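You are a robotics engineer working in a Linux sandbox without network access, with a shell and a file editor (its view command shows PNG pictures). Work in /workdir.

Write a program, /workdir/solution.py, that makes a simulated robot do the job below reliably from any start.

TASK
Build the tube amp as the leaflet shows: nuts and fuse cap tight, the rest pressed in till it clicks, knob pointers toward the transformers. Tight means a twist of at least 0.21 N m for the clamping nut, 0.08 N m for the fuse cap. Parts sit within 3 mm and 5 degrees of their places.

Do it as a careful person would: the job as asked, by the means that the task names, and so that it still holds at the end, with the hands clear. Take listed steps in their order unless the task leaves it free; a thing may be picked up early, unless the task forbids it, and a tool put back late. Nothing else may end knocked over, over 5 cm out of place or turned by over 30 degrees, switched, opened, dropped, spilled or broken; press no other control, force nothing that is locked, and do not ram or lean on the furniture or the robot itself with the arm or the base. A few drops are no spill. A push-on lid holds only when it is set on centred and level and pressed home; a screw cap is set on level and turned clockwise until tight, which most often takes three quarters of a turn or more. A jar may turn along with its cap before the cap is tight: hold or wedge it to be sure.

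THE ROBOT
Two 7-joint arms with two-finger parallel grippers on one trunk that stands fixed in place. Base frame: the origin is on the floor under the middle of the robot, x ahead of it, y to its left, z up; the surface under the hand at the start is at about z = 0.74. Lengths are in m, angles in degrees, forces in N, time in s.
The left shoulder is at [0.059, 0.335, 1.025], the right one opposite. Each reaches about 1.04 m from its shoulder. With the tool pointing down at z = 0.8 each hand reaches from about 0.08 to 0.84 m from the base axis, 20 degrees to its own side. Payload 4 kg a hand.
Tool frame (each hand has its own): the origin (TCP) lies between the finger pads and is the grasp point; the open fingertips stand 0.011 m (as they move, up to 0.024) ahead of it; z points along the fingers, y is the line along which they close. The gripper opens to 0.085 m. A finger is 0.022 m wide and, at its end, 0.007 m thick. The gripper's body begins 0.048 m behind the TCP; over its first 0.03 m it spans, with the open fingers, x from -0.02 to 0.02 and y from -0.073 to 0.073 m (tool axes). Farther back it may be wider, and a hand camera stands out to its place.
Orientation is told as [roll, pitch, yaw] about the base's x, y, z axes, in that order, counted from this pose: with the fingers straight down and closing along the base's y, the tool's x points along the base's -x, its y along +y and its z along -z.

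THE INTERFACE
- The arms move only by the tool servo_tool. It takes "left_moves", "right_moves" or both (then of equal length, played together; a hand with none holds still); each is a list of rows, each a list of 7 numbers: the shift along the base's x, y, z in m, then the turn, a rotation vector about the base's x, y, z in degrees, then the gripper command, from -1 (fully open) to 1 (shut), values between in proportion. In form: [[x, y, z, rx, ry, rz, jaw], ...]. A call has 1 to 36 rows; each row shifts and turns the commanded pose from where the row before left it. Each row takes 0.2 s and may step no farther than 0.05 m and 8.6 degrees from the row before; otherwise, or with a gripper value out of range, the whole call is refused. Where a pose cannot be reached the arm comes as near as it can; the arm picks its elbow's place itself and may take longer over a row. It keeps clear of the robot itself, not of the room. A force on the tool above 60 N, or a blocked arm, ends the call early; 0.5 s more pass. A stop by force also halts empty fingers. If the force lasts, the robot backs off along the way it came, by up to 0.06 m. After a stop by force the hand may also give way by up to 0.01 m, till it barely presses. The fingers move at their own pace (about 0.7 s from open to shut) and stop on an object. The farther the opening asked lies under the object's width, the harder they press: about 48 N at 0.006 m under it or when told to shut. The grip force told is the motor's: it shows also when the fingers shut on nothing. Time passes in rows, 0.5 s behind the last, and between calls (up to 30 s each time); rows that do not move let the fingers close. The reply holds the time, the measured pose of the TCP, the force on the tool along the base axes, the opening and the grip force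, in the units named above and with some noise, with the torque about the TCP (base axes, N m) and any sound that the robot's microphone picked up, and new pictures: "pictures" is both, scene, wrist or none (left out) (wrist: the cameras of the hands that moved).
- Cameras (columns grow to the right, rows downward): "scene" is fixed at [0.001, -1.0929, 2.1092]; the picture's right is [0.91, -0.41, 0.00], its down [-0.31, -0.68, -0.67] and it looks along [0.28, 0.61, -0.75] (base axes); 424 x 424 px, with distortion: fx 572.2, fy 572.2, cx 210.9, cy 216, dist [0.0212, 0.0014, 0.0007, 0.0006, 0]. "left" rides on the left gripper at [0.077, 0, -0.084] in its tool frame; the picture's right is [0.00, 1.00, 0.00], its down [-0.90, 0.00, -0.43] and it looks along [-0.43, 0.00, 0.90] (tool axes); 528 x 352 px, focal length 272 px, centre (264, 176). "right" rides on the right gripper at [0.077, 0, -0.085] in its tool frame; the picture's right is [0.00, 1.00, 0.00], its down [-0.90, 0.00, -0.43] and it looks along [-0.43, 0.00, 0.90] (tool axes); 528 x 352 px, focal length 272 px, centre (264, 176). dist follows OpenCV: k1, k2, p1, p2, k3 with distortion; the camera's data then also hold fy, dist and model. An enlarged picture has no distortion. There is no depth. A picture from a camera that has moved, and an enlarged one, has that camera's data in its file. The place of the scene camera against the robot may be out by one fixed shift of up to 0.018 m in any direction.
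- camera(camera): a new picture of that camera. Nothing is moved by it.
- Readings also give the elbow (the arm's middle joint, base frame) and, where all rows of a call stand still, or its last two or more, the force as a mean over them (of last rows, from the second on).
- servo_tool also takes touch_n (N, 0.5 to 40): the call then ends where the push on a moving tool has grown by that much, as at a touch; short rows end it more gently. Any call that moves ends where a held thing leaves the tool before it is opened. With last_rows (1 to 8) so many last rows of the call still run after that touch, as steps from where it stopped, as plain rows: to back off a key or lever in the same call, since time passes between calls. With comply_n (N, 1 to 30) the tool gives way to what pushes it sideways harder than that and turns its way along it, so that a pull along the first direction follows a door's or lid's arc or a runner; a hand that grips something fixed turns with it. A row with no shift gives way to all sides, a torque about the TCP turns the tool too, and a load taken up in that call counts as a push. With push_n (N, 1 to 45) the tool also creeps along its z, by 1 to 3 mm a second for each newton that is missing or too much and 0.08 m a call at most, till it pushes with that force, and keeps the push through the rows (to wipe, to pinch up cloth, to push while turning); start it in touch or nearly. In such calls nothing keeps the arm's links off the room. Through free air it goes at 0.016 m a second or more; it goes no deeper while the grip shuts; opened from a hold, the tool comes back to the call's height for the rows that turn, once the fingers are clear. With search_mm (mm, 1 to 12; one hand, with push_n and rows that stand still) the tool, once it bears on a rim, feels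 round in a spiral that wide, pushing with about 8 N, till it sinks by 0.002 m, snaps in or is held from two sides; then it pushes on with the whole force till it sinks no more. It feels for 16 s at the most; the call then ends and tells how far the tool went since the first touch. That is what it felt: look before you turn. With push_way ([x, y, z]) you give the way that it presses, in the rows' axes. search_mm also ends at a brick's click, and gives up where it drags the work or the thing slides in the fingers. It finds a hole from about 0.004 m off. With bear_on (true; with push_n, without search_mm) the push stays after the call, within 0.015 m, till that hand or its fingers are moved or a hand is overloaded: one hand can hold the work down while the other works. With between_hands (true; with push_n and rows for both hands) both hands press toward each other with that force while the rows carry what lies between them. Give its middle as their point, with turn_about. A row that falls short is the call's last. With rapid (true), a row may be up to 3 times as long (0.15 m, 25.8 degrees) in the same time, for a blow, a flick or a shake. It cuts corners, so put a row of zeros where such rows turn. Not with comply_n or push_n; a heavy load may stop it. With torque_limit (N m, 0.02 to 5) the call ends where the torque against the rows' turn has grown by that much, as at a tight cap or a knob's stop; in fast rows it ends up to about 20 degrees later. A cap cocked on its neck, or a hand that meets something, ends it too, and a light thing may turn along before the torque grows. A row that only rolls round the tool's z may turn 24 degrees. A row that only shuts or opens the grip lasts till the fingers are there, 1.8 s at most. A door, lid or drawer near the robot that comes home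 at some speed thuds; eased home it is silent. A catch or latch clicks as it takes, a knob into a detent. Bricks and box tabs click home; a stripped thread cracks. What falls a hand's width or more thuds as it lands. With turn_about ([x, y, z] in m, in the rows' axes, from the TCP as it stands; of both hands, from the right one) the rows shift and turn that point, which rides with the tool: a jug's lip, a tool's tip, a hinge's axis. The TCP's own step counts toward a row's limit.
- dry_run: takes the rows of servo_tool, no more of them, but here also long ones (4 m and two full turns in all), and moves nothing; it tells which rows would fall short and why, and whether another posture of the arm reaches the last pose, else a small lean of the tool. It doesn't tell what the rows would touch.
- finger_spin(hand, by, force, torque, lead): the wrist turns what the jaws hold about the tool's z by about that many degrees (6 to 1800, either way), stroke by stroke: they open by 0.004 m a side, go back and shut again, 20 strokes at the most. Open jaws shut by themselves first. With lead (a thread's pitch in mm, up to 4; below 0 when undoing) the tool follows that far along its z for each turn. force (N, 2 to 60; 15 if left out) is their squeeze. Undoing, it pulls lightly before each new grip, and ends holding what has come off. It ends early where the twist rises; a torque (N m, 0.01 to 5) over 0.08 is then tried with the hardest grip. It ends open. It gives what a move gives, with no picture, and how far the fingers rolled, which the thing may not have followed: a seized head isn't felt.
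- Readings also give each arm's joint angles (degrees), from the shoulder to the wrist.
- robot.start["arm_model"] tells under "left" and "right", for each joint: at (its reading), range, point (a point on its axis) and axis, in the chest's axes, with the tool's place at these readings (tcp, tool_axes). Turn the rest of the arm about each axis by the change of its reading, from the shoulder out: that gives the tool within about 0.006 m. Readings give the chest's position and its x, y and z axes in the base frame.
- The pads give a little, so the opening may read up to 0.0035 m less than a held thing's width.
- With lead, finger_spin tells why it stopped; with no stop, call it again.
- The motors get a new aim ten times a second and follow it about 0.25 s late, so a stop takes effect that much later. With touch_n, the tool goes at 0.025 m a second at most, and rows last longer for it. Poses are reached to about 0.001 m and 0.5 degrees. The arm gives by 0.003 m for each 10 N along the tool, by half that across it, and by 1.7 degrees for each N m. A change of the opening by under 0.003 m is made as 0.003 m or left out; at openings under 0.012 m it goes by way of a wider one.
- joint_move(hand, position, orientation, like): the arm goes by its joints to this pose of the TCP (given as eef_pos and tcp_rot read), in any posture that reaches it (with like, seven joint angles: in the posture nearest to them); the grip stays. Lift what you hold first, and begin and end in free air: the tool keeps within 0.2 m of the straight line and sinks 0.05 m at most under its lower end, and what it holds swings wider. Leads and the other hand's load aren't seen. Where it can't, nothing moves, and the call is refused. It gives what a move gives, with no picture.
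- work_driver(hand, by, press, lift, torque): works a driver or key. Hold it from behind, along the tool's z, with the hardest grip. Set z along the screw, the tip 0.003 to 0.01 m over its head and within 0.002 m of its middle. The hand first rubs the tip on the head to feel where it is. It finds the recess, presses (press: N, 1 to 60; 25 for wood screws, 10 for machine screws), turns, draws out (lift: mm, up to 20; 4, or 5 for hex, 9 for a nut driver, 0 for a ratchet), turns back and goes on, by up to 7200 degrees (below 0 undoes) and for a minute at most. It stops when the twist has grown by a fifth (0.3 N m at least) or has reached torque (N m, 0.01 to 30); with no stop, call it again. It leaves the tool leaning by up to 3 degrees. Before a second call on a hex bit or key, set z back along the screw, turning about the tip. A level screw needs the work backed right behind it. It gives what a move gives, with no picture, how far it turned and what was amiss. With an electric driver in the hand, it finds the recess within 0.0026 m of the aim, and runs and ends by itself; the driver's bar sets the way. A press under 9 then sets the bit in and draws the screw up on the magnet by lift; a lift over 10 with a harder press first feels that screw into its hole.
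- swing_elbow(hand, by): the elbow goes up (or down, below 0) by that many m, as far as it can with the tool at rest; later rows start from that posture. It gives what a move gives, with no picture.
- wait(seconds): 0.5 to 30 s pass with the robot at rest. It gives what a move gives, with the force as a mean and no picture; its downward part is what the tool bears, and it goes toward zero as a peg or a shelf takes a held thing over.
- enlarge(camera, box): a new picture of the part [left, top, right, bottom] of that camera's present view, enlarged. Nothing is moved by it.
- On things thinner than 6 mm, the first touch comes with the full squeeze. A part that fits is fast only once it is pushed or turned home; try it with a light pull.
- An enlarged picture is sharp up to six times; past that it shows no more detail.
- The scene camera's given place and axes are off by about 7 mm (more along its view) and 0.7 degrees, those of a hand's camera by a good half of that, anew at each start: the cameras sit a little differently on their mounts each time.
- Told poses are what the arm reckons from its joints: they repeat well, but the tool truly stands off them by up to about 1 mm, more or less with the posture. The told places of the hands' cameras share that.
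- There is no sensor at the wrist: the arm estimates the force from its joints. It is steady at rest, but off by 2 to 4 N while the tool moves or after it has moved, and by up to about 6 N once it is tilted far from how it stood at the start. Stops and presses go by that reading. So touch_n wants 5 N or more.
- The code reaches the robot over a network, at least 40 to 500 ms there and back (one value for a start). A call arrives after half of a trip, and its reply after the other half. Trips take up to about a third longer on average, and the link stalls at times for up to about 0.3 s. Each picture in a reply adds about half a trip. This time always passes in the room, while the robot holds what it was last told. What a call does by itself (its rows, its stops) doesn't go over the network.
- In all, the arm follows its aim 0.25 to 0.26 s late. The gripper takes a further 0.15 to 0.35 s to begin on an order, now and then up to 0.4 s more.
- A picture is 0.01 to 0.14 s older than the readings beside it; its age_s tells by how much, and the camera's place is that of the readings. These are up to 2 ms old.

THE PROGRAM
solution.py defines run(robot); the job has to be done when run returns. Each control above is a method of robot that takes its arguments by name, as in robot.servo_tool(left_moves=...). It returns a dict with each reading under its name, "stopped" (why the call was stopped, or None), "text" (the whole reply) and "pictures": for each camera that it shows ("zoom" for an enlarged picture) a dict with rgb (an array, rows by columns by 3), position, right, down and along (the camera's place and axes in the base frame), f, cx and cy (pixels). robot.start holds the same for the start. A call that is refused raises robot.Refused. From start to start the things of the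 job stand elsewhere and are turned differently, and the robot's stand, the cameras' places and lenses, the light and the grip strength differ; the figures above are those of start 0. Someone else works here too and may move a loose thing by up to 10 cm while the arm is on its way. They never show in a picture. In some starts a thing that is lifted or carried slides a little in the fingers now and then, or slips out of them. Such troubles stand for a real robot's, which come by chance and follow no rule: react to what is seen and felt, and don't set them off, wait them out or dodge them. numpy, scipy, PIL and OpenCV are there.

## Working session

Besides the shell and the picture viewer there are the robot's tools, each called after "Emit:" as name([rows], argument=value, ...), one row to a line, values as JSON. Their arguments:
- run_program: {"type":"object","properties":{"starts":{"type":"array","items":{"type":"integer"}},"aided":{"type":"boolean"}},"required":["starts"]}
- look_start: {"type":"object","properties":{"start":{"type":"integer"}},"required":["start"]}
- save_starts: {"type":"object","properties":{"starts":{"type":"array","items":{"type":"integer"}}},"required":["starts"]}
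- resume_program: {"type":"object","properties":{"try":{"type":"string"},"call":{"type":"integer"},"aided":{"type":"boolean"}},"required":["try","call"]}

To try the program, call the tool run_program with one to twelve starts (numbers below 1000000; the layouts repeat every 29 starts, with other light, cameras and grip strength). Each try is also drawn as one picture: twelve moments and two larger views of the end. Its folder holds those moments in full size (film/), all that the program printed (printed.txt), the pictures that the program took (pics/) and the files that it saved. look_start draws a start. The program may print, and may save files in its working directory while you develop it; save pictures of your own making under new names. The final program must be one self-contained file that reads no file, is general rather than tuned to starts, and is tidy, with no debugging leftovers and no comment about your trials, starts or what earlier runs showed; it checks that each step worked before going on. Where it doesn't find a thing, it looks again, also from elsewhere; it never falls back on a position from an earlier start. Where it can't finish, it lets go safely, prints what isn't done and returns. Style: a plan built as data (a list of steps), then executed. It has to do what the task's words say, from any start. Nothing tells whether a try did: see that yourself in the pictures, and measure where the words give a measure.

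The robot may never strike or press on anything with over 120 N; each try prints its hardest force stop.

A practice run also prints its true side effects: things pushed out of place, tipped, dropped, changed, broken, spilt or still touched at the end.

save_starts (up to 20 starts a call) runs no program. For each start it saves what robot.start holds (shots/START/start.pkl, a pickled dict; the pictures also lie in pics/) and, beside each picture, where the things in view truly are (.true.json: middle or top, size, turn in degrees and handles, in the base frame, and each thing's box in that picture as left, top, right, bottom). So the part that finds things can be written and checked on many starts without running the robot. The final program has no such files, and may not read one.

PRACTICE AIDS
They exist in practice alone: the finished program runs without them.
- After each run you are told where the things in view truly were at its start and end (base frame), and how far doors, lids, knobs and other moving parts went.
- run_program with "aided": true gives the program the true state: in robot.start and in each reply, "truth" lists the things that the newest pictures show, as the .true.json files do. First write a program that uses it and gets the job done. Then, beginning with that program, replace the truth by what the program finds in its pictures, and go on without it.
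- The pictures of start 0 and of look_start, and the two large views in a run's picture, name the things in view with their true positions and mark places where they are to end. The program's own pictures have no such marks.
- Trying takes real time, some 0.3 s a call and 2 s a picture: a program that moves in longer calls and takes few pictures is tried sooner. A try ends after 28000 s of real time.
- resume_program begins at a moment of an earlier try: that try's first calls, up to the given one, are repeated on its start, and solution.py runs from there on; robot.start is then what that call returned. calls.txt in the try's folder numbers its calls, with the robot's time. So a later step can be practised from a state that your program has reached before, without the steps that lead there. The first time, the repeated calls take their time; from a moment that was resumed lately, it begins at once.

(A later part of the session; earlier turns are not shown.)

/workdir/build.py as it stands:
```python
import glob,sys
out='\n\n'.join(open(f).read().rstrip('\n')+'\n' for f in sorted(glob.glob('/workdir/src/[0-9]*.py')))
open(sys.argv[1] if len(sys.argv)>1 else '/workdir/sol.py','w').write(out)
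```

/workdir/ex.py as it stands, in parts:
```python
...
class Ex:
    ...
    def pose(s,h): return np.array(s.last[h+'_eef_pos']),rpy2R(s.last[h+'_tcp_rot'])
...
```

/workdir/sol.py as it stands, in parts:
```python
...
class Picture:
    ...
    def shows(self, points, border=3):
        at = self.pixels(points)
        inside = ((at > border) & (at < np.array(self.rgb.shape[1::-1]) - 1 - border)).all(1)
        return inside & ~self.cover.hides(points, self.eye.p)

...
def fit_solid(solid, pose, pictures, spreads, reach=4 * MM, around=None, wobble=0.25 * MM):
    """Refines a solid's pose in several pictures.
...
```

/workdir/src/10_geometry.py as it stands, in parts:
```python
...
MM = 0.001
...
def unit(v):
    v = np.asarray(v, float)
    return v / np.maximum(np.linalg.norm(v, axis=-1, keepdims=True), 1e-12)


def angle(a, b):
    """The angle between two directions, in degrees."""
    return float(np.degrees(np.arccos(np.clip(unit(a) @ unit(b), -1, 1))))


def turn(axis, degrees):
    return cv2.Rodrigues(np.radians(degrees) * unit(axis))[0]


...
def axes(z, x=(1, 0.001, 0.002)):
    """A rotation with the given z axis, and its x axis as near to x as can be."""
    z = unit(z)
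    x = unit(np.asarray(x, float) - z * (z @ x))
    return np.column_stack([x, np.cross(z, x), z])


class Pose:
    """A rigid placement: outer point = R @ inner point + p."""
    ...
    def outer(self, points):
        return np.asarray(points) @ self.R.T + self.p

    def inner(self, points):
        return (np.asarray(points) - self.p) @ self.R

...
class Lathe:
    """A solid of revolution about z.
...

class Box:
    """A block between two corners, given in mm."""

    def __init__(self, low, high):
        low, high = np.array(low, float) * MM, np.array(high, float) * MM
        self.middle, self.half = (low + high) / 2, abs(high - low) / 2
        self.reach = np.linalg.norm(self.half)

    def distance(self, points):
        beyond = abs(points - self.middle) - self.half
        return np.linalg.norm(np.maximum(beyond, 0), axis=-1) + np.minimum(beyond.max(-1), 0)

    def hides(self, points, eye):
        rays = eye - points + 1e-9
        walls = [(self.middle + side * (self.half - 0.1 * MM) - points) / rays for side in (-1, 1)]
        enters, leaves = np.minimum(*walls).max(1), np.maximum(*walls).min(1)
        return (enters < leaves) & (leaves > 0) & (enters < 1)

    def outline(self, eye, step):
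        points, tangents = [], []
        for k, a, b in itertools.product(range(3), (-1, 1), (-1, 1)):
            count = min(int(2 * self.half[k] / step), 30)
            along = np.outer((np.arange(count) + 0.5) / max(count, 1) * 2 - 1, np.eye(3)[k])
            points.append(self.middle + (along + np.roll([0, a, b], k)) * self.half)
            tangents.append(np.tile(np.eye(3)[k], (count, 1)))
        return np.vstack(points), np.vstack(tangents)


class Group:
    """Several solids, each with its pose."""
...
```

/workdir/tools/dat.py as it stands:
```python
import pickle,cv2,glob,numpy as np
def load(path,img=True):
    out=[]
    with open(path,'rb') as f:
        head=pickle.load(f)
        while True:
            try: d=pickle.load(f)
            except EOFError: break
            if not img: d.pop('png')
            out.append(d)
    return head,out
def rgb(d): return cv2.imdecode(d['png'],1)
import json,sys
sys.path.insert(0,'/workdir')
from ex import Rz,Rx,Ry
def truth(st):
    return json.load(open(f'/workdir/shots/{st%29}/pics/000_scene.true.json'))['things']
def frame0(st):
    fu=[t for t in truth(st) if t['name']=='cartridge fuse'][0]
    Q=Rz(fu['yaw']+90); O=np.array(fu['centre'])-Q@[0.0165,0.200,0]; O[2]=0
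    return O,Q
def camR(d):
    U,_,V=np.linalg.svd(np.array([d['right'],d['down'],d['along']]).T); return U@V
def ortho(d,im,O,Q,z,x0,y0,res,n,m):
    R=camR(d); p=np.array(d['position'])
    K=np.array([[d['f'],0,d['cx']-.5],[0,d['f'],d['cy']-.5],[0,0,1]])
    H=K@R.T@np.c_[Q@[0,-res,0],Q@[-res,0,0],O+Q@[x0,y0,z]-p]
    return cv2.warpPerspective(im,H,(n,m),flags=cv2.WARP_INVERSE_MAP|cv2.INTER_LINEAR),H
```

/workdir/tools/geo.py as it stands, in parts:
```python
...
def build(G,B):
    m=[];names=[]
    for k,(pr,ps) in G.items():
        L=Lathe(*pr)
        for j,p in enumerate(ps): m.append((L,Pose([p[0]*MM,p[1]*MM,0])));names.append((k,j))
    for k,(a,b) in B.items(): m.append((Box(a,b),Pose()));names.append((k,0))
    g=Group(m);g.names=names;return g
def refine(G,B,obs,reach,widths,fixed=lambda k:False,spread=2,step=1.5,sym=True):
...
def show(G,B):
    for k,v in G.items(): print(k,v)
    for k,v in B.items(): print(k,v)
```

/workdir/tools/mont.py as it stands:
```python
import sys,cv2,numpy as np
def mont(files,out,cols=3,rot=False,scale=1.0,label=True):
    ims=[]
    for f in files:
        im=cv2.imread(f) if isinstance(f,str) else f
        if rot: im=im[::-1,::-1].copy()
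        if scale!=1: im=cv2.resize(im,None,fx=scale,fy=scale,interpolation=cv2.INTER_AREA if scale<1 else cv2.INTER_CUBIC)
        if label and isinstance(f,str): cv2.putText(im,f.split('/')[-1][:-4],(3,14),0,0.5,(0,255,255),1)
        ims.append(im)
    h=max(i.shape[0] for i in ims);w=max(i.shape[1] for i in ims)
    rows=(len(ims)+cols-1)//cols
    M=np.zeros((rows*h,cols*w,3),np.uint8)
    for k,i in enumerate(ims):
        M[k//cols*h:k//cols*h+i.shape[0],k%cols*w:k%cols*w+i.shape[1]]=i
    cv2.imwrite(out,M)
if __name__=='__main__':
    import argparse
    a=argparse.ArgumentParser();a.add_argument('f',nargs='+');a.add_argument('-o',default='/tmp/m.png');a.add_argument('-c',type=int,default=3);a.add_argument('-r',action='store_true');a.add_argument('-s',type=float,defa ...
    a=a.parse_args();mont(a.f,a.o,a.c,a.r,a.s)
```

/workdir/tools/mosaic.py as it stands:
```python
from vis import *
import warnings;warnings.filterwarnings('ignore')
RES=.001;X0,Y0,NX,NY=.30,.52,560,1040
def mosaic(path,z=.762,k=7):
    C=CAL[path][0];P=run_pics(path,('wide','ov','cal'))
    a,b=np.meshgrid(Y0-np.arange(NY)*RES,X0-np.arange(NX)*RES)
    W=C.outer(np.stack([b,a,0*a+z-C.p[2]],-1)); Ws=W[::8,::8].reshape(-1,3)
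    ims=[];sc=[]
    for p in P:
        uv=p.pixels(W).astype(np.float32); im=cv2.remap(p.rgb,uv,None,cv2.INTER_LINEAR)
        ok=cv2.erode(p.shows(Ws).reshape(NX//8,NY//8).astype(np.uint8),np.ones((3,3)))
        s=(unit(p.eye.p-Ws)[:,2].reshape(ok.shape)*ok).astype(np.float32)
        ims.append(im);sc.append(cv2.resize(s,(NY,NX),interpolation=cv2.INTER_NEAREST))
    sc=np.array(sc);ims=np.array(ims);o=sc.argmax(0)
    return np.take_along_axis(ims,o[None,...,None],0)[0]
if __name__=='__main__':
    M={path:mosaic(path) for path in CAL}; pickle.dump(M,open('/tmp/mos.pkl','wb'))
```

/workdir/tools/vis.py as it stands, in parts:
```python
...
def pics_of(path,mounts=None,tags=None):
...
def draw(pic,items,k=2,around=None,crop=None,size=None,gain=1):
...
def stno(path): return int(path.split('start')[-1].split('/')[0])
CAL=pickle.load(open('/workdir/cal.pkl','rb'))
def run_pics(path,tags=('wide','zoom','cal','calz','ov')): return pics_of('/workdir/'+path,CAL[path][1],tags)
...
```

View /tmp/m.png

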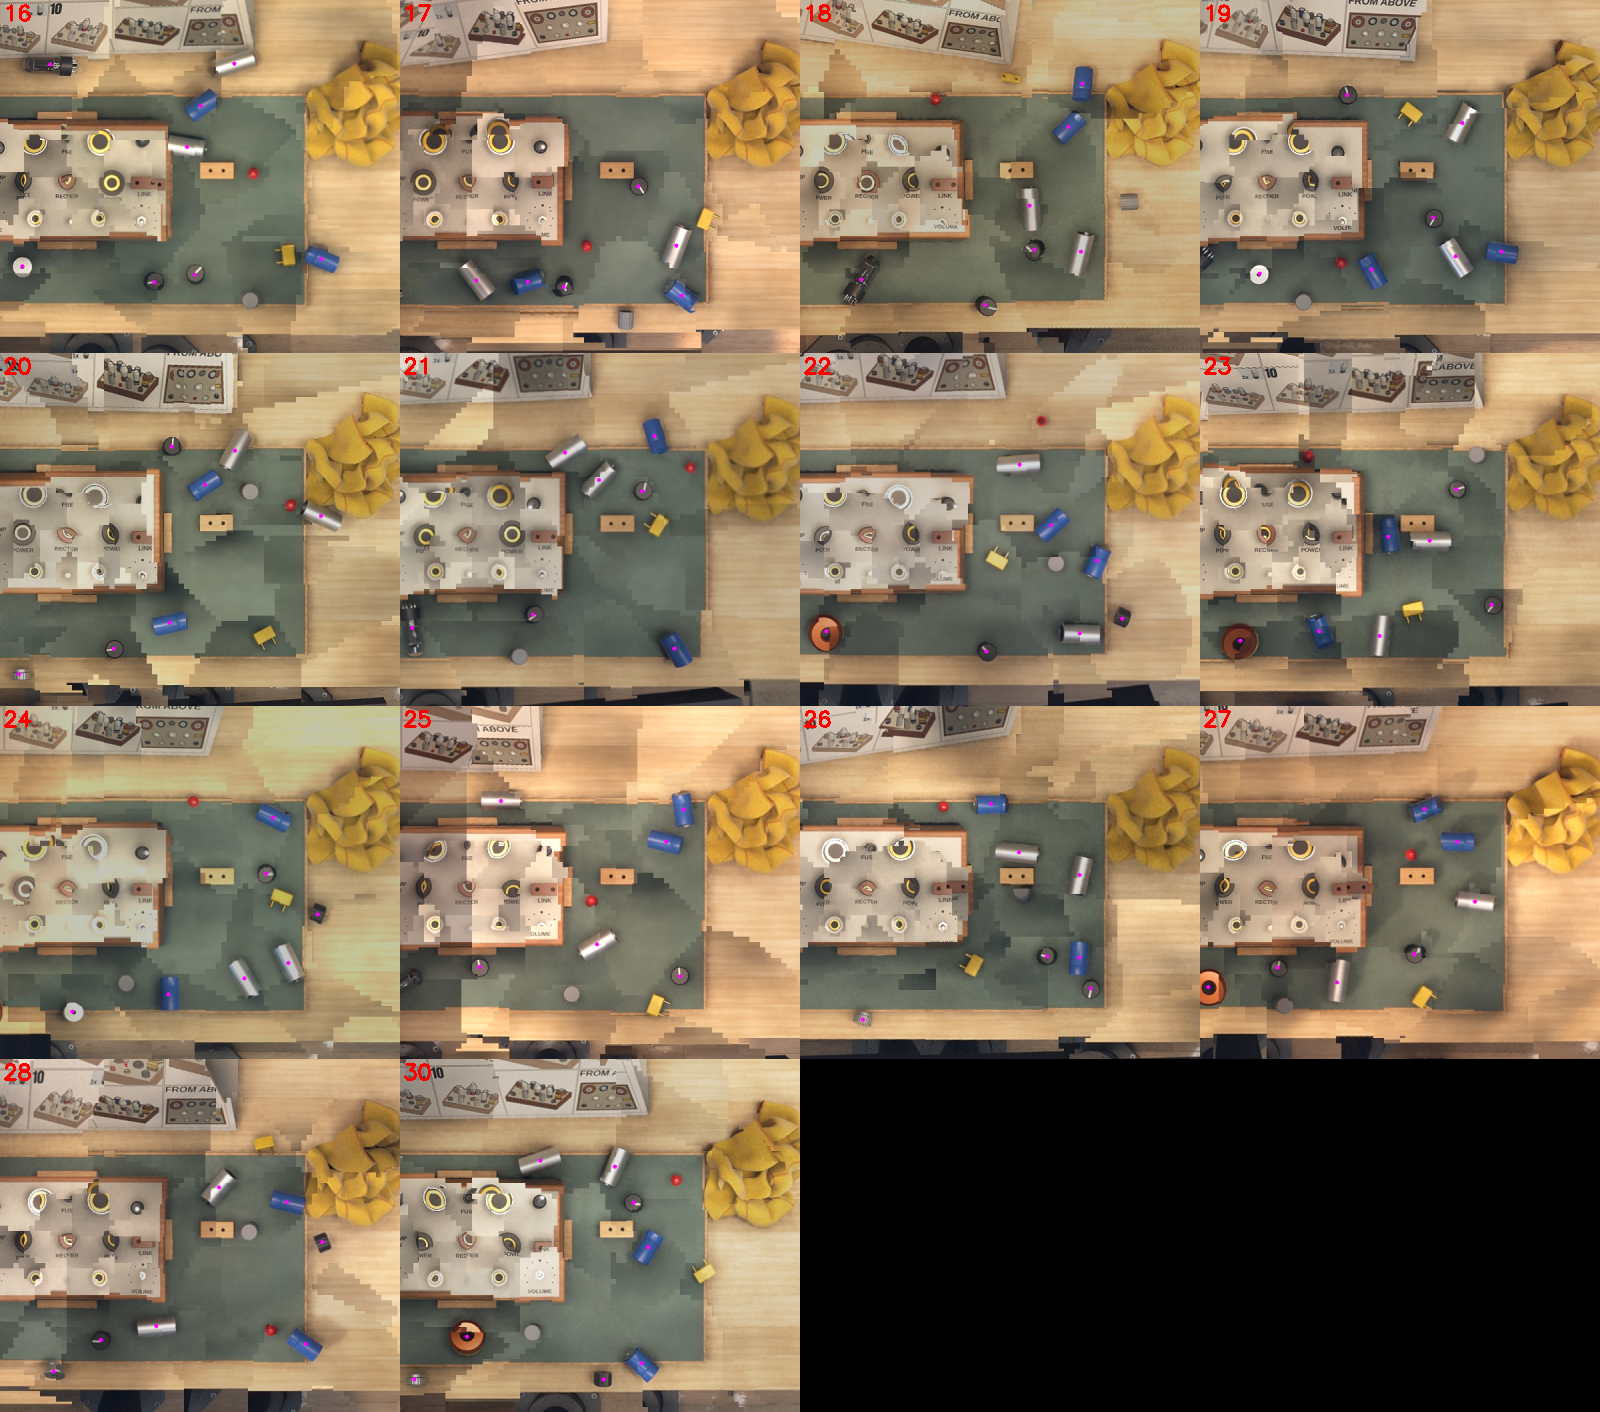

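```bash
cd /workdir && cat > tools/extra.py <<'E'
EXTRA={0:[(113,267),(183,284),(322,275)],1:[(133,272),(277,122),(305,214)],2:[(297,281),(108,289),(197,111)],3:[(249,149),(230,192),(119,280)],
4:[(265,152),(116,284),(262,269)],5:[(247,292),(182,170),(204,277)],6:[(164,266),(152,333),(183,173)],7:[(77,272),(287,243),(281,265)],
8:[(250,259),(224,295),(193,316)],9:[(154,284),(242,235),(83,269)],10:[(248,93),(254,147),(194,190)],11:[(100,307),(290,126),(238,201)],
12:[(273,96),(256,157),(80,282)],13:[(303,292),(257,264),(304,201)],14:[(270,146),(119,300),(291,212)],15:[(286,267),(279,196),(185,221)],
16:[(250,300),(253,174),(287,255)],17:[(226,319),(187,245),(306,218)],18:[(329,202),(136,100),(210,77)],19:[(103,302),(141,263),(210,113)],
20:[(250,138),(291,152),(264,284)],21:[(119,304),(290,114),(256,171)],22:[(256,211),(242,67),(197,206)],23:[(277,102),(108,103),(213,257)],
24:[(126,278),(193,95),(281,192)],25:[(171,288),(191,195),(257,299)],26:[(222,187),(143,100),(172,259)],27:[(85,300),(211,149),(223,291)],28:[(249,173),(271,271),(264,84)]}
def extra(st,C):
    return {k:C.outer([.27-.0015*(v+.5),.10-.0015*(u+.5),.761-C.p[2]]) for k,(u,v) in zip(('cap','jewel','link'),EXTRA[st%29])}
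E
cat > tools/close.py <<'E'
from vis import *
from extra import *
import collections
want={'cap':[17,18,5,13,22,24,9],'jewel':[6,14,22,15,13,20,9],'link':[0,18,15,13,20,9,17]}
rows=collections.defaultdict(list)
for path in CAL:
    st=stno(path)
    if not any(st in v for v in want.values()): continue
    P=run_pics(path,('zoom',))
    for k,c in extra(st,CAL[path][0]).items():
        if st not in want[k]: continue
        V=[p for p in P if p.shows(c[None],35)[0]]
        V.sort(key=lambda p:np.linalg.norm(p.eye.p-c)/p.f)
        V=sorted(V[:5],key=lambda p:unit(p.eye.p-c)[2])
        for p in (V[0],V[-1]):
            im=draw(p,[],crop=(c,.026),size=225,gain=min(2,120/p.rgb.mean()));cv2.putText(im,f'{st} {angle(p.eye.p-c,Z):.0f}',(3,14),0,.5,(0,0,255),1);rows[k].append(im)
mont(sum([v[::2]+v[1::2] for v in rows.values()],[]),'/tmp/m.png',7)
E
python3 tools/close.py
```

```text
(no output)
```

View /tmp/m.png

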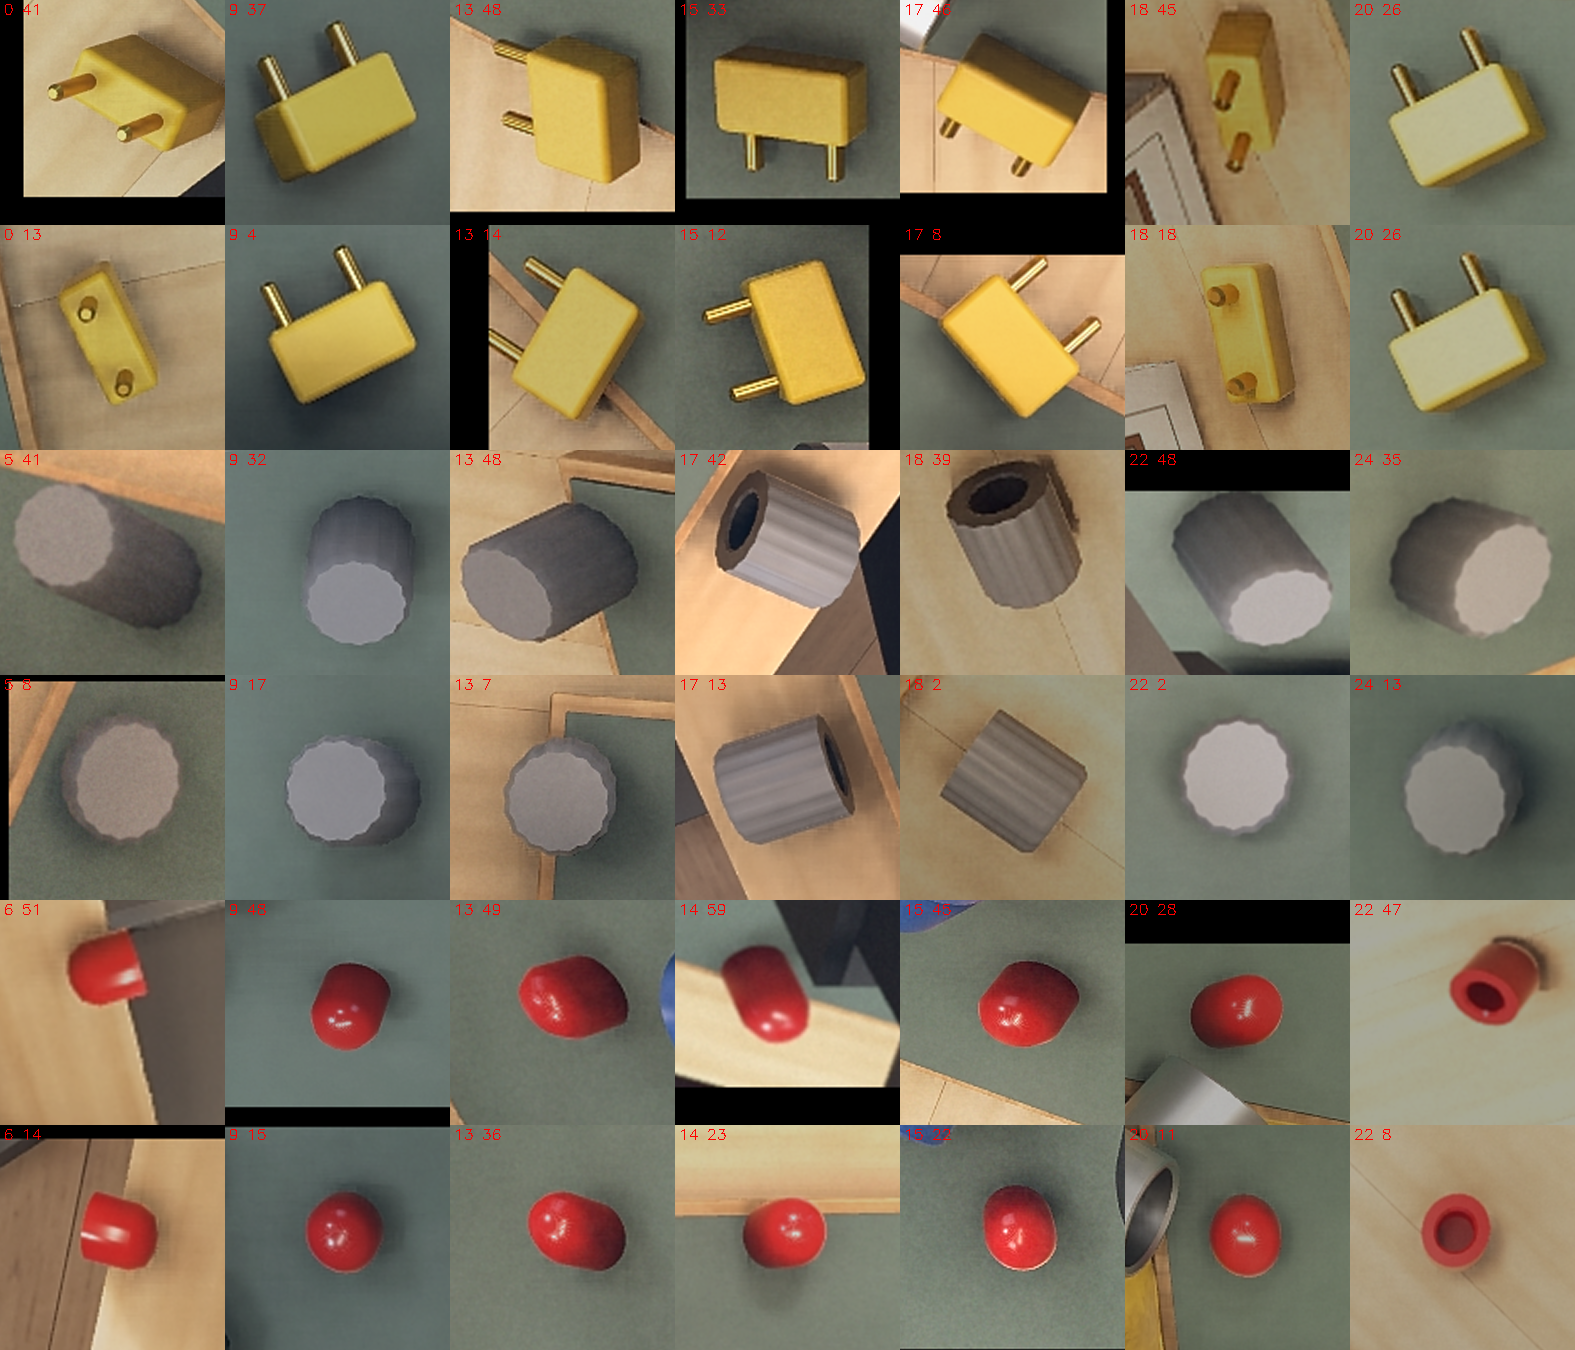

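```bash
cd /workdir && python3 - <<'E'
s=open('src/10_geometry.py').read()
s=s.replace('''

class Box:''','''

class Glass(Lathe):
    """A solid of revolution that can be seen through."""

    def hides(self, points, eye):
        return np.zeros(len(points), bool)


class Box:''')
open('src/10_geometry.py','w').write(s)
s=open('tools/geo.py').read()
s=s.replace("L=Lathe(*pr)","L=(Glass if k.startswith('glass') else Lathe)(*pr)")
open('tools/geo.py','w').write(s)
E
python3 build.py
cat > tools/parts0.py <<'E'
def one(*pr): return [list(pr),[(0,0)]]
def disc(r,z): return one((0,z-.2),(r,z-.2),(r,z+.2),(0,z+.2))
PARTS=dict(
 transformer=(dict(a=one((8.5,0),(8.5,-11),(10.6,-13),(23,-13),(26.9,-9),(26.9,-5.5),(26.9,5.5),(26.9,9),(23,13),(10.6,13),(8.5,11),(8.5,0))),{}),
 fuse=(dict(a=one((0,-16),(3.1,-16),(3.1,-10),(3.1,10),(3.1,16),(0,16))),{}),
 nut=(dict(a=one((3.1,0),(3.1,-8),(13.9,-8),(13.9,-3.5),(14.7,-2.5),(14.7,7),(13.8,8),(3.1,8),(3.1,0))),{}),
 cap=(dict(a=one((0,4),(7.1,4),(7.1,-13),(12.2,-13),(12.2,11.5),(10.8,13),(0,13))),{}),
 capacitor=(dict(a=one((0,-24),(13,-24),(14,-23),(14,-10.8),(14,23),(13,24),(11.5,24),(0,24))),{}),
 jewel=(dict(a=one((0,0),(4.3,0),(4.3,-8),(8,-8),(8,2),(7,5),(4,7.4),(0,8))),{}),
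 link=(dict(a=[[(0,-16),(2,-16),(2,-4),(0,-4)],[(0,9.5),(0,-9.5)]]),dict(b=[(-5.7,-14.7,-4),(5.7,14.7,15.7)])),
 knob=(dict(a=one((0,2),(3.1,2),(3.1,-10),(13.7,-10),(13.7,8),(11.8,10),(0,10))),dict(b=[(0,-1,9),(11.8,1,10.2)])),
 small=(dict(glass=one((0,-20),(10.4,-20),(10.4,18),(8.5,22),(5,25.5),(0,27)),m1=disc(8,-8),m2=disc(8,11),g=one((0,18),(9,18),(4.5,25),(0,25.5)),
    an=one((0,-7.7),(5.7,-7.7),(5.7,10.7),(0,10.7)),glassp=one((0,-27),(6.5,-27),(6.5,-20.5),(0,-20.5))),{}),
 shield=(dict(a=one((4,28.6),(12.6,28.6),(12.6,-29.5),(13.8,-29.5),(13.8,29.5),(4,29.5),(4,28.6))),{}),
 power=(dict(glass=one((14.4,-13.4),(14.4,31),(9.5,39),(4,41),(0,41.5)),base=one((0,-31.5),(15,-31.5),(15,-13.5),(0,-13.5)),m1=disc(12,-4),m2=disc(12,25),
    g=one((0,31),(13,31),(8,39),(0,39.2)),an=one((0,-3.7),(8.5,-3.7),(8.5,24.7),(0,24.7)),glassp=one((0,-41.5),(9.5,-41.5),(9.5,-32),(0,-32))),{}),
 rectifier=(dict(glass=one((14,-20.4),(19,8),(15,28),(9,44),(4,47.5),(0,48)),base=one((0,-38),(15,-38),(15,-20.5),(0,-20.5)),m1=disc(12,-2.5),m2=disc(12,22.5),
    g=one((0,37),(8.5,37),(6.5,45),(0,45.2)),an=one((0,-2.2),(8.5,-2.2),(8.5,22.2),(0,22.2)),glassp=one((0,-48),(9.5,-48),(9.5,-38.5),(0,-38.5))),{}),
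)
NAME={'ring transformer':'transformer','cartridge fuse':'fuse','clamping nut':'nut','can capacitor':'capacitor','power tube':'power','small tube':'small','tube shield':'shield','pointer knob':'knob','rectifier tube':'rectifier','fuse cap':'cap','lamp jewel':'jewel','bridging link':'link'}
E
cat > tools/label0.py <<'E'
from geo import *
from parts0 import *
from extra import *
import chassis2
CH=build(chassis2.G,chassis2.B)
def pick(P,c,around,n=8,margin=20):
    V=[p for p in P if p.shows(c[None],margin)[0] and not around.hides(c[None]+Z*.005,p.eye.p)[0] and angle(p.eye.p-c,Z)<62]
    out=[]
    while V and len(out)<n:
        sc=[np.linalg.norm(p.eye.p-c)/p.f/MM*(1+2*sum(np.exp(-(angle(p.eye.p-c,o.eye.p-c)/20)**2) for o in out)) for p in V]
        out.append(V.pop(int(np.argmin(sc))))
    return out
def dirv(az,tilt): return turn(Z,az)@turn(Y,tilt)@X*0+turn(Z,az)@turn(Y,tilt)@Z
if __name__=='__main__':
  M={k:build(*v) for k,v in PARTS.items()}; L={}
  for path in list(CAL)[int(sys.argv[1])::2]:
    st=stno(path);P=run_pics(path);C=CAL[path][0];around=Group([(CH,C)]);items=[]
    for t in dat.truth(st):
        k=NAME[t['name']];c=np.array(t['centre']);ti=t.get('tilt',0)
        if k=='cap': continue
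        if ti<3: H=[Pose(c,turn(Z,t['yaw']+a)) for a in ((0,90,180,270) if k=='knob' else (0,))]
        elif abs(ti-90)<16: H=[Pose(c,axes(dirv(t['yaw']+a,ti),Z)) for a in (90,-90)]
        else: H=[Pose(c,axes(dirv(a,ti),Z)) for a in range(0,360,30)]
        items.append((k,H,[.7,.7,.7]+([1,1,2] if ti<3 else [4,3,.1] if abs(ti-90)<16 else [8,3,.1]),t))
    for k,c in extra(st,C).items():
        q=C.inner(c); floor=.752 if -.192<q[0]<.133 and abs(q[1])<.362 else .74; at=lambda h:np.r_[c[:2],floor+h*MM]
        if k=='link':
            H=[Pose(at(6)-dirv(a,90)*.005,axes(dirv(a,90),Z)) for a in range(0,360,20)] if st not in(0,18) else [Pose(at(16),axes(-Z,dirv(a,90))) for a in range(0,180,20)]
            items.append((k,H,[1.5,3,3,10,3,3] if st not in (0,18) else [3,3,1,1,1,10],None))
        else:
            h,r={'cap':(13,12.3),'jewel':(8,8)}[k]
            if (k,st) in[('cap',17),('cap',18),('jewel',6)]: H=[Pose(at(r),axes(dirv(a,90),Z)) for a in range(0,360,30)];s=[1,3,3,12,2,.1]
            elif (k,st)==('jewel',22): H=[Pose(at(h),axes(-Z))];s=[3,3,1,3,3,.1]
            else: H=[Pose(np.r_[c[:2],.752+h*MM])];s=[3,3,1,3,3,.1]
            items.append((k,H,s,None))
    out=[]
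    for k,H,s,t in items:
        V=pick(P,H[0].p,around)
        if not V: print(st,k,'no views'); out.append(dict(k=k,pose=H[0],sup=0,alt=0,t=t)); continue
        F=sorted([fit_solid(M[k],h,V,s,reach=.003 if t else .006,around=around) for h in H],key=lambda f:-f.support)
        f=F[0]; alt=max([g.support for g in F if angle(g.pose.z,f.pose.z)>25 or (k=='knob' and angle(g.pose.R[:,0],f.pose.R[:,0])>25)],default=0)
        out.append(dict(k=k,pose=f.pose,sup=f.support,alt=alt,t=t))
    L[path]=out; print(st,' '.join(f"{o['k'][:4]}:{o['sup']:.2f}/{o['sup']-o['alt']:.2f}" for o in out),flush=True)
  pickle.dump(L,open(f'/tmp/lab{sys.argv[1]}.pkl','wb'))
E
export OMP_NUM_THREADS=1 OPENBLAS_NUM_THREADS=1; time (python3 tools/label0.py 0 > /tmp/l0.txt 2>&1 & python3 tools/label0.py 1 > /tmp/l1.txt 2>&1; wait); head -4 /tmp/l0.txt; tail -3 /tmp/l1.txt; grep -h "no views" /tmp/l?.txt
```

```text
0 tran:0.62/0.35 tran:0.65/0.65 fuse:0.47/0.47 nut:0.55/0.10 capa:0.67/0.06 powe:0.44/0.13 smal:0.45/0.06 shie:0.56/0.03 knob:0.71/0.07 nut:0.51/0.09 capa:0.62/0.05 powe:0.45/0.15 smal:0.43/0.07 shie:0.62/0.03 knob:0.72/0.07 rect:0.44/0.19 cap:0.60/0.60 jewe:0.71/0.71 link:0.50/0.50
2 tran:0.62/0.26 tran:0.65/0.65 fuse:0.50/0.50 nut:0.65/0.65 capa:0.56/0.03 powe:0.50/0.22 smal:0.51/0.04 shie:0.60/0.04 knob:0.70/0.07 nut:0.64/0.28 capa:0.58/0.04 powe:0.50/0.18 smal:0.55/0.11 shie:0.57/0.02 knob:0.67/0.05 rect:0.52/0.52 cap:0.54/0.54 jewe:0.70/0.70 link:0.44/0.07
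4 tran:0.52/0.52 tran:0.53/0.29 fuse:0.38/0.38 nut:0.50/0.50 capa:0.58/0.04 powe:0.37/0.37 smal:0.37/0.05 shie:0.48/0.02 knob:0.54/0.15 nut:0.49/0.49 capa:0.57/0.07 powe:0.40/0.40 smal:0.34/0.05 shie:0.55/0.01 knob:0.66/0.07 rect:0.17/0.01 cap:0.49/0.49 jewe:0.65/0.65 link:0.46/0.10
6 tran:0.61/0.61 tran:0.60/0.60 fuse:0.50/0.50 nut:0.48/0.09 capa:0.59/0.05 powe:0.49/0.18 smal:0.42/0.07 shie:0.61/0.02 knob:0.69/0.07 nut:0.49/0.49 capa:0.66/0.08 powe:0.47/0.47 smal:0.49/0.49 shie:0.60/0.02 knob:0.65/0.06 rect:0.42/0.21 cap:0.57/0.57 jewe:0.77/0.38 link:0.44/0.10
25 tran:0.57/0.27 tran:0.62/0.62 fuse:0.44/0.44 nut:0.56/0.56 capa:0.57/0.06 powe:0.44/0.18 smal:0.43/0.06 shie:0.51/0.02 knob:0.64/0.06 nut:0.55/0.55 capa:0.60/0.05 powe:0.37/0.15 smal:0.46/0.12 shie:0.54/0.03 knob:0.69/0.07 rect:0.48/0.48 cap:0.55/0.55 jewe:0.75/0.75 link:0.42/0.09
27 tran:0.65/0.65 tran:0.60/0.60 fuse:0.47/0.47 nut:0.57/0.57 capa:0.57/0.05 powe:0.45/0.45 smal:0.55/0.08 shie:0.51/0.02 knob:0.65/0.06 nut:0.55/0.55 capa:0.54/0.04 powe:0.49/0.49 smal:0.46/0.03 shie:0.47/0.01 knob:0.66/0.07 rect:0.49/0.27 cap:0.54/0.54 jewe:0.70/0.70 link:0.42/0.11
30 tran:0.66/0.66 tran:0.63/0.63 fuse:0.46/0.46 nut:0.57/0.57 capa:0.62/0.06 powe:0.49/0.49 smal:0.54/0.13 shie:0.57/0.03 knob:0.70/0.19 nut:0.58/0.15 capa:0.64/0.03 powe:0.50/0.18 smal:0.51/0.07 shie:0.55/0.02 knob:0.67/0.06 rect:0.55/0.28 cap:0.59/0.59 jewe:0.66/0.66 link:0.39/0.06
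real	1m51.928s
user	3m37.934s
sys	0m0.794s
```

```bash
cd /workdir && cat > tools/label1.py <<'E'
from label0 import *
import collections
L={**pickle.load(open('/tmp/lab0.pkl','rb')),**pickle.load(open('/tmp/lab1.pkl','rb'))}
obs=collections.defaultdict(list)
for path in [p for p in CAL if stno(p) in (2,6,9,13,15,17,18,19,20,22,26,27,30)]:
    P=run_pics(path,('zoom',));around=Group([(CH,CAL[path][0])])
    for o in L[path]:
        if o['sup']>.3:
            V=pick(P,o['pose'].p,around,5)
            if len(V)>=3: obs[o['k']].append([V,o['pose'],around])
NEW={}
for k in sys.argv[1:]:
    G,B=PARTS[k]
    for it,(reach,w) in enumerate([(2.5,(.9,.5)),(1.5,(.5,.3)),(1.2,(.3,.25))]):
        G,B=refine(G,B,[(p,o[1],o[2]) for o in obs[k] for p in o[0]],reach*MM,w,fixed=lambda q:q[1]=='x' or (q[1]=='y' and k!='link') or (k=='knob' and q[0]=='b' and q[1]=='b2'),spread=5)
        M=build(G,B);S=[]
        for o in obs[k]:
            f=fit_solid(M,o[1],o[0],[1,1,1,2,2,2 if k in('link','knob') else .01],reach=.0015,around=o[2]);o[1]=f.pose;S.append(f.support)
    print(k,len(S),round(np.mean(S),2));show({a:b[0] if k!='link' else b for a,b in G.items()},B);NEW[k]=(G,B)
E
export OMP_NUM_THREADS=1 OPENBLAS_NUM_THREADS=1; time (python3 tools/label1.py transformer fuse nut cap capacitor jewel link power > /tmp/l0.txt 2>&1 & python3 tools/label1.py knob small shield rectifier > /tmp/l1.txt 2>&1; wait); cat /tmp/l0.txt /tmp/l1.txt | sed 's/, /,/g;s/\.0\b//g'
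```

```text
transformer 26 0.69
a [(8.74,0),(8.74,-10.51),(10.75,-13.4),(22.8,-13.4),(26.79,-8.57),(26.79,-5.65),(26.79,4.56),(26.79,8.95),(22.8,13.17),(10.75,13.17),(8.74,9.98),(8.74,0)]
fuse 12 0.5
a [(0,-15.61),(2.99,-15.61),(2.99,-8.53),(2.99,10.27),(2.99,15.93),(0,15.93)]
nut 26 0.64
a [(3.1,0),(3.1,-7.9),(13.44,-7.9),(13.44,-3.85),(14.74,-2.47),(14.74,5.67),(13.9,7.85),(3.1,7.85),(3.1,0)]
cap 13 0.66
a [(0,4.14),(6.9,4.14),(6.9,-12.79),(12.29,-12.79),(12.29,10.52),(10.79,13.05),(0,13.05)]
capacitor 26 0.63
a [(0,-24.08),(12.15,-24.08),(13.87,-23.31),(13.87,-10.43),(13.87,23.02),(12.15,23.79),(11.35,23.79),(0,23.79)]
jewel 13 0.76
a [(0,0.58),(4.31,0.58),(4.31,-8.01),(7.85,-8.01),(7.85,2.43),(6.59,5.55),(4.34,7.57),(0,8.22)]
link 11 0.63
a [[(0,-14.59),(1.02,-14.59),(1.02,-3.71),(0,-3.71)],[(0,9.49),(0,-9.49)]]
b [(-5.21,-14.68,-3.66),(5.84,14.69,13.9)]
power 25 0.62
glass [(14.36,-13.4),(14.36,31.27),(10.67,38.61),(4.18,41.44),(0,41.7)]
base [(0,-31.42),(14.8,-31.42),(14.8,-14.68),(0,-14.68)]
m1 [(0,-4.95),(10.98,-4.95),(10.98,-4.95),(0,-4.95)]
m2 [(0,24.8),(10.92,24.8),(10.92,24.79),(0,24.79)]
g [(0,31.29),(14.27,31.29),(10.77,38.51),(0,38.58)]
an [(0,-4.39),(9.31,-4.39),(9.31,25.23),(0,25.23)]
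glassp [(0,-40.55),(8.49,-40.55),(8.49,-32.11),(0,-32.11)]
/workdir/tools/geo.py:33: RuntimeWarning: invalid value encountered in divide
  a,d=pr[:-1],np.diff(pr,axis=0); f=np.clip(((q[:,None]-a)*d).sum(2)/(d*d).sum(1),0,1)
knob 26 0.73
a [(0,2),(3.14,2),(3.14,-9.66),(13.6,-9.66),(13.6,7.83),(11.71,10.24),(0,10.24)]
b [(0.32,-1.14,9),(11.7,1.26,10.2)]
small 25 0.55
glass [(0,-19.17),(10.06,-19.17),(10.06,17.86),(8,22.21),(5.39,25.04),(0,27.31)]
m1 [(0,-8.09),(7.49,-8.09),(7.49,-8.09),(0,-8.09)]
m2 [(0,10.57),(7.42,10.57),(7.42,10.57),(0,10.57)]
g [(0,18.02),(10.04,18.02),(5.27,25.17),(0,25.16)]
an [(0,-8.29),(6.65,-8.29),(6.65,10.58),(0,10.58)]
glassp [(0,-26.07),(5.53,-26.07),(5.53,-19.86),(0,-19.86)]
shield 26 0.55
a [(5.78,29.41),(13.3,29.41),(13.3,-29.28),(13.79,-29.28),(13.79,29.3),(5.78,29.3),(5.78,29.41)]
rectifier 12 0.55
glass [(14.04,-20.41),(19.14,10.55),(15.77,26.82),(9.77,44.95),(4.43,47.82),(0,48.16)]
base [(0,-38.1),(14.77,-38.1),(14.77,-21.3),(0,-21.3)]
m1 [(0,-2.43),(11.91,-2.43),(11.91,-2.43),(0,-2.43)]
m2 [(0,22.37),(11.95,22.37),(11.95,22.37),(0,22.37)]
g [(0,37.03),(10.04,37.03),(6.51,45.69),(0,45.01)]
an [(0,-1.4),(10.04,-1.4),(10.04,22.83),(0,22.83)]
glassp [(0,-47.4),(8.68,-47.4),(8.68,-38),(0,-38)]
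real	0m47.993s
user	1m19.306s
sys	0m1.419s
```

```bash
cd /workdir && python3 - <<'E'
import sys;sys.path.insert(0,'tools')
from mosaic import *
M=pickle.load(open('/tmp/mos.pkl','rb'))
im=np.median(np.array([m*(120/m.mean()) for m in M.values()],np.float32),0)[...,::-1].clip(0,255).astype(np.uint8)
im=cv2.resize(im,None,fx=1.5,fy=1.5,interpolation=cv2.INTER_CUBIC);o=im.copy()
for y in range(-500,501,50): u=int((520-y)*1.5);cv2.line(o,(u,0),(u,900),(255,255,0),1);cv2.putText(im,str(y),(u-12,12),0,.4,(0,0,255),1)
for x in range(-250,301,50): v=int((300-x)*1.5);cv2.line(o,(0,v),(1600,v),(255,255,0),1);cv2.putText(im,str(x),(2,v),0,.4,(0,0,255),1)
cv2.imwrite('/tmp/m.png',cv2.addWeighted(im,.8,o,.2,0))
E
```

```text
(no output)
```

View /tmp/m.png

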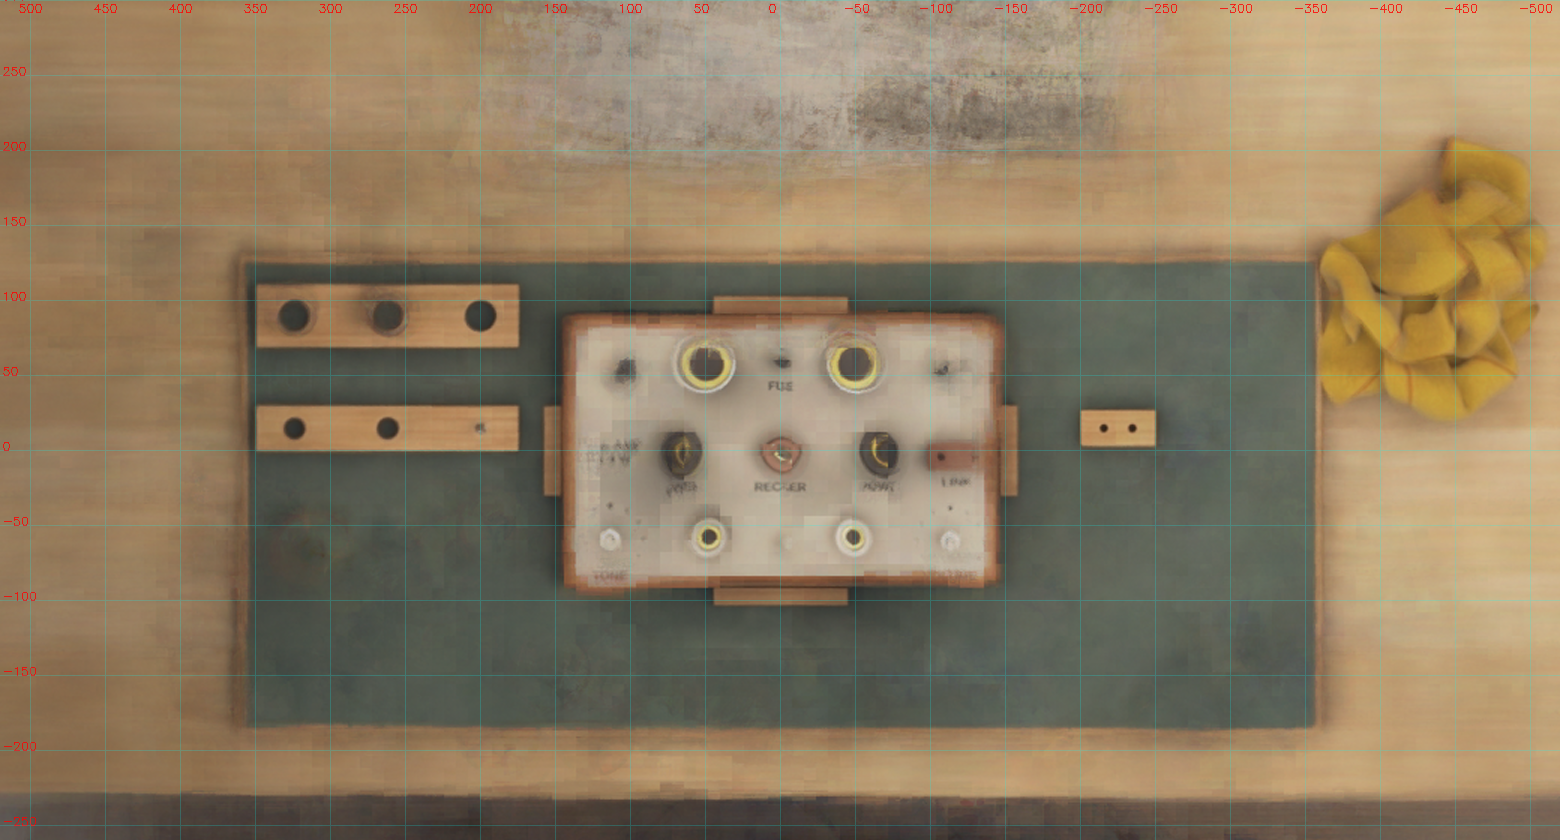

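```bash
cd /workdir && cat > tools/bench0.py <<'E'
from geo import *
import chassis2
CH=build(chassis2.G,chassis2.B)
B=dict(r1=[(0,175,-48),(30,349,-37)],r2=[(69,175,-48),(111,349,-37)],r3=[(3,-250,-48),(27,-200,-37)],c1=[(-103,-45,-48),(-90,45,-38)],c2=[(-30,146,-48),(30,158,-38)],
 board=[(-190,-360,-60),(130,360,-48)],table=[(-240,-1500,-100),(900,1500,-60.5)])
obs=[]
for path in [p for p in CAL if stno(p) in (6,15,20,27)]:
    C=CAL[path][0];ar=Group([(CH,C)])
    obs+=[(p,C,ar) for p in run_pics(path,('wide','zoom'))]
for reach,w in[(4,(1.5,.8)),(2,(.8,.4)),(1.5,(.5,.3))]:
    _,B=refine({},B,obs,reach*MM,w,fixed=lambda k:k[0]=='table' and k[1:]!=('b0',0) or (k[1:]==('b2',0) and k[0]!='board'),step=4)
show({},B)
G=dict(h=[[(0,0),(1.5,0),(2.3,0),(2.3,11.6),(0,11.6)],[(-6,-106.5),(-6,-125.5)]])
G,Bc=chassis2.G,chassis2.B
G['h1']=[[(0,11.7),(2.4,11.7),(2.4,11.8),(0,11.8)],[(-6,-106.5)]];G['h2']=[[(0,11.7),(2.4,11.7),(2.4,11.8),(0,11.8)],[(-6,-125.5)]]
D=pickle.load(open('/tmp/calposes.pkl','rb'));obs=[]
for path in [p for p in CAL if stno(p) in (6,15,20,27,18,13)]:
    P={p.i:p for p in pics_of(path,tags=('cal','calz'))}
    for r in D[path]: obs+=[(P[r[4]],r[2]),(P[r[4]+1],r[2])]
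for reach,w in[(1.5,(.6,.3)),(1.2,(.3,.25))]:
    G,Bc=refine(G,Bc,obs,reach*MM,w,fixed=lambda k:(k[1]=='z' and k[2]==0) or k in[('plate','b2',0),('plate','b2',1),('link','b2',0)] or (k[0][0]=='h' and k[1]=='z' and k[0]!='holder'),step=2)
show(G,Bc)
E
python3 tools/bench0.py | sed 's/, /,/g;s/\.0\b//g'
```

```text
r1 [(0.23,174.63,-48),(30.08,349.18,-36.34)]
r2 [(69.25,174.56,-48),(111.03,349.14,-36.3)]
r3 [(3.18,-249.79,-48),(26.97,-200.13,-36.2)]
c1 [(-102.65,-44.6,-48),(-91.22,44.87,-40.36)]
c2 [(-29.54,146.18,-48),(30.07,157.76,-40.55)]
board [(-189.54,-359.42,-59.11),(129.55,359.55,-50.91)]
table [(-239.43,-1500,-100),(900,1500,-60.5)]
power [[(0,0),(16.29,0),(16.29,10.39),(11.14,10.39),(11.14,-0.3),(7.1,-0.3),(0,-0.3)],[(-3.99,66.06),(-3.99,-66.06)]]
rect [[(0,0),(16.33,0),(16.33,10.48),(11.13,10.48),(11.13,-0.3),(7.1,-0.3),(0,-0.3)],[(-2,0)]]
cap [[(0,0),(17.22,0),(17.22,9.83),(15.38,9.83),(15.38,-0.3),(10.3,-0.3),(0,-0.3)],[(56.04,45.01),(56.04,-45.01)]]
small [[(0,0),(10.86,0),(10.86,6.89),(6.63,6.89),(6.63,-0.3),(4.7,-0.3),(0,-0.3)],[(-56.08,47),(-56.08,-47)]]
holder [[(0,0),(6.83,0),(6.83,16.86),(3.41,16.86),(3.41,0.42),(0,0.42)],[(60.1,0)]]
stud [[(0,0),(8.2,0),(8.2,11.7),(2.92,16.31),(2.92,36.59),(0,36.59)],[(50,105.05),(50,-105.05)]]
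shaft [[(0,0),(2.89,0),(2.89,11.63),(0,11.63)],[(-54.03,112.08),(-54.03,-112.08)]]
post [[(0,0),(4.16,0),(4.16,7.23),(0,7.23)],[(-60.03,0)]]
h1 [[(0,11.7),(2.29,11.7),(2.29,11.8),(0,11.8)],[(-6.11,-106.48)]]
h2 [[(0,11.7),(2.23,11.7),(2.23,11.8),(0,11.8)],[(-6.16,-125.46)]]
plate [(-81.97,-136.87,-5),(81.93,136.87,0)]
body [(-89.47,-144.1,-44.49),(89.33,144.25,-2.04)]
link [(-13.33,-132.91,0),(1.35,-99.38,11.49)]
```

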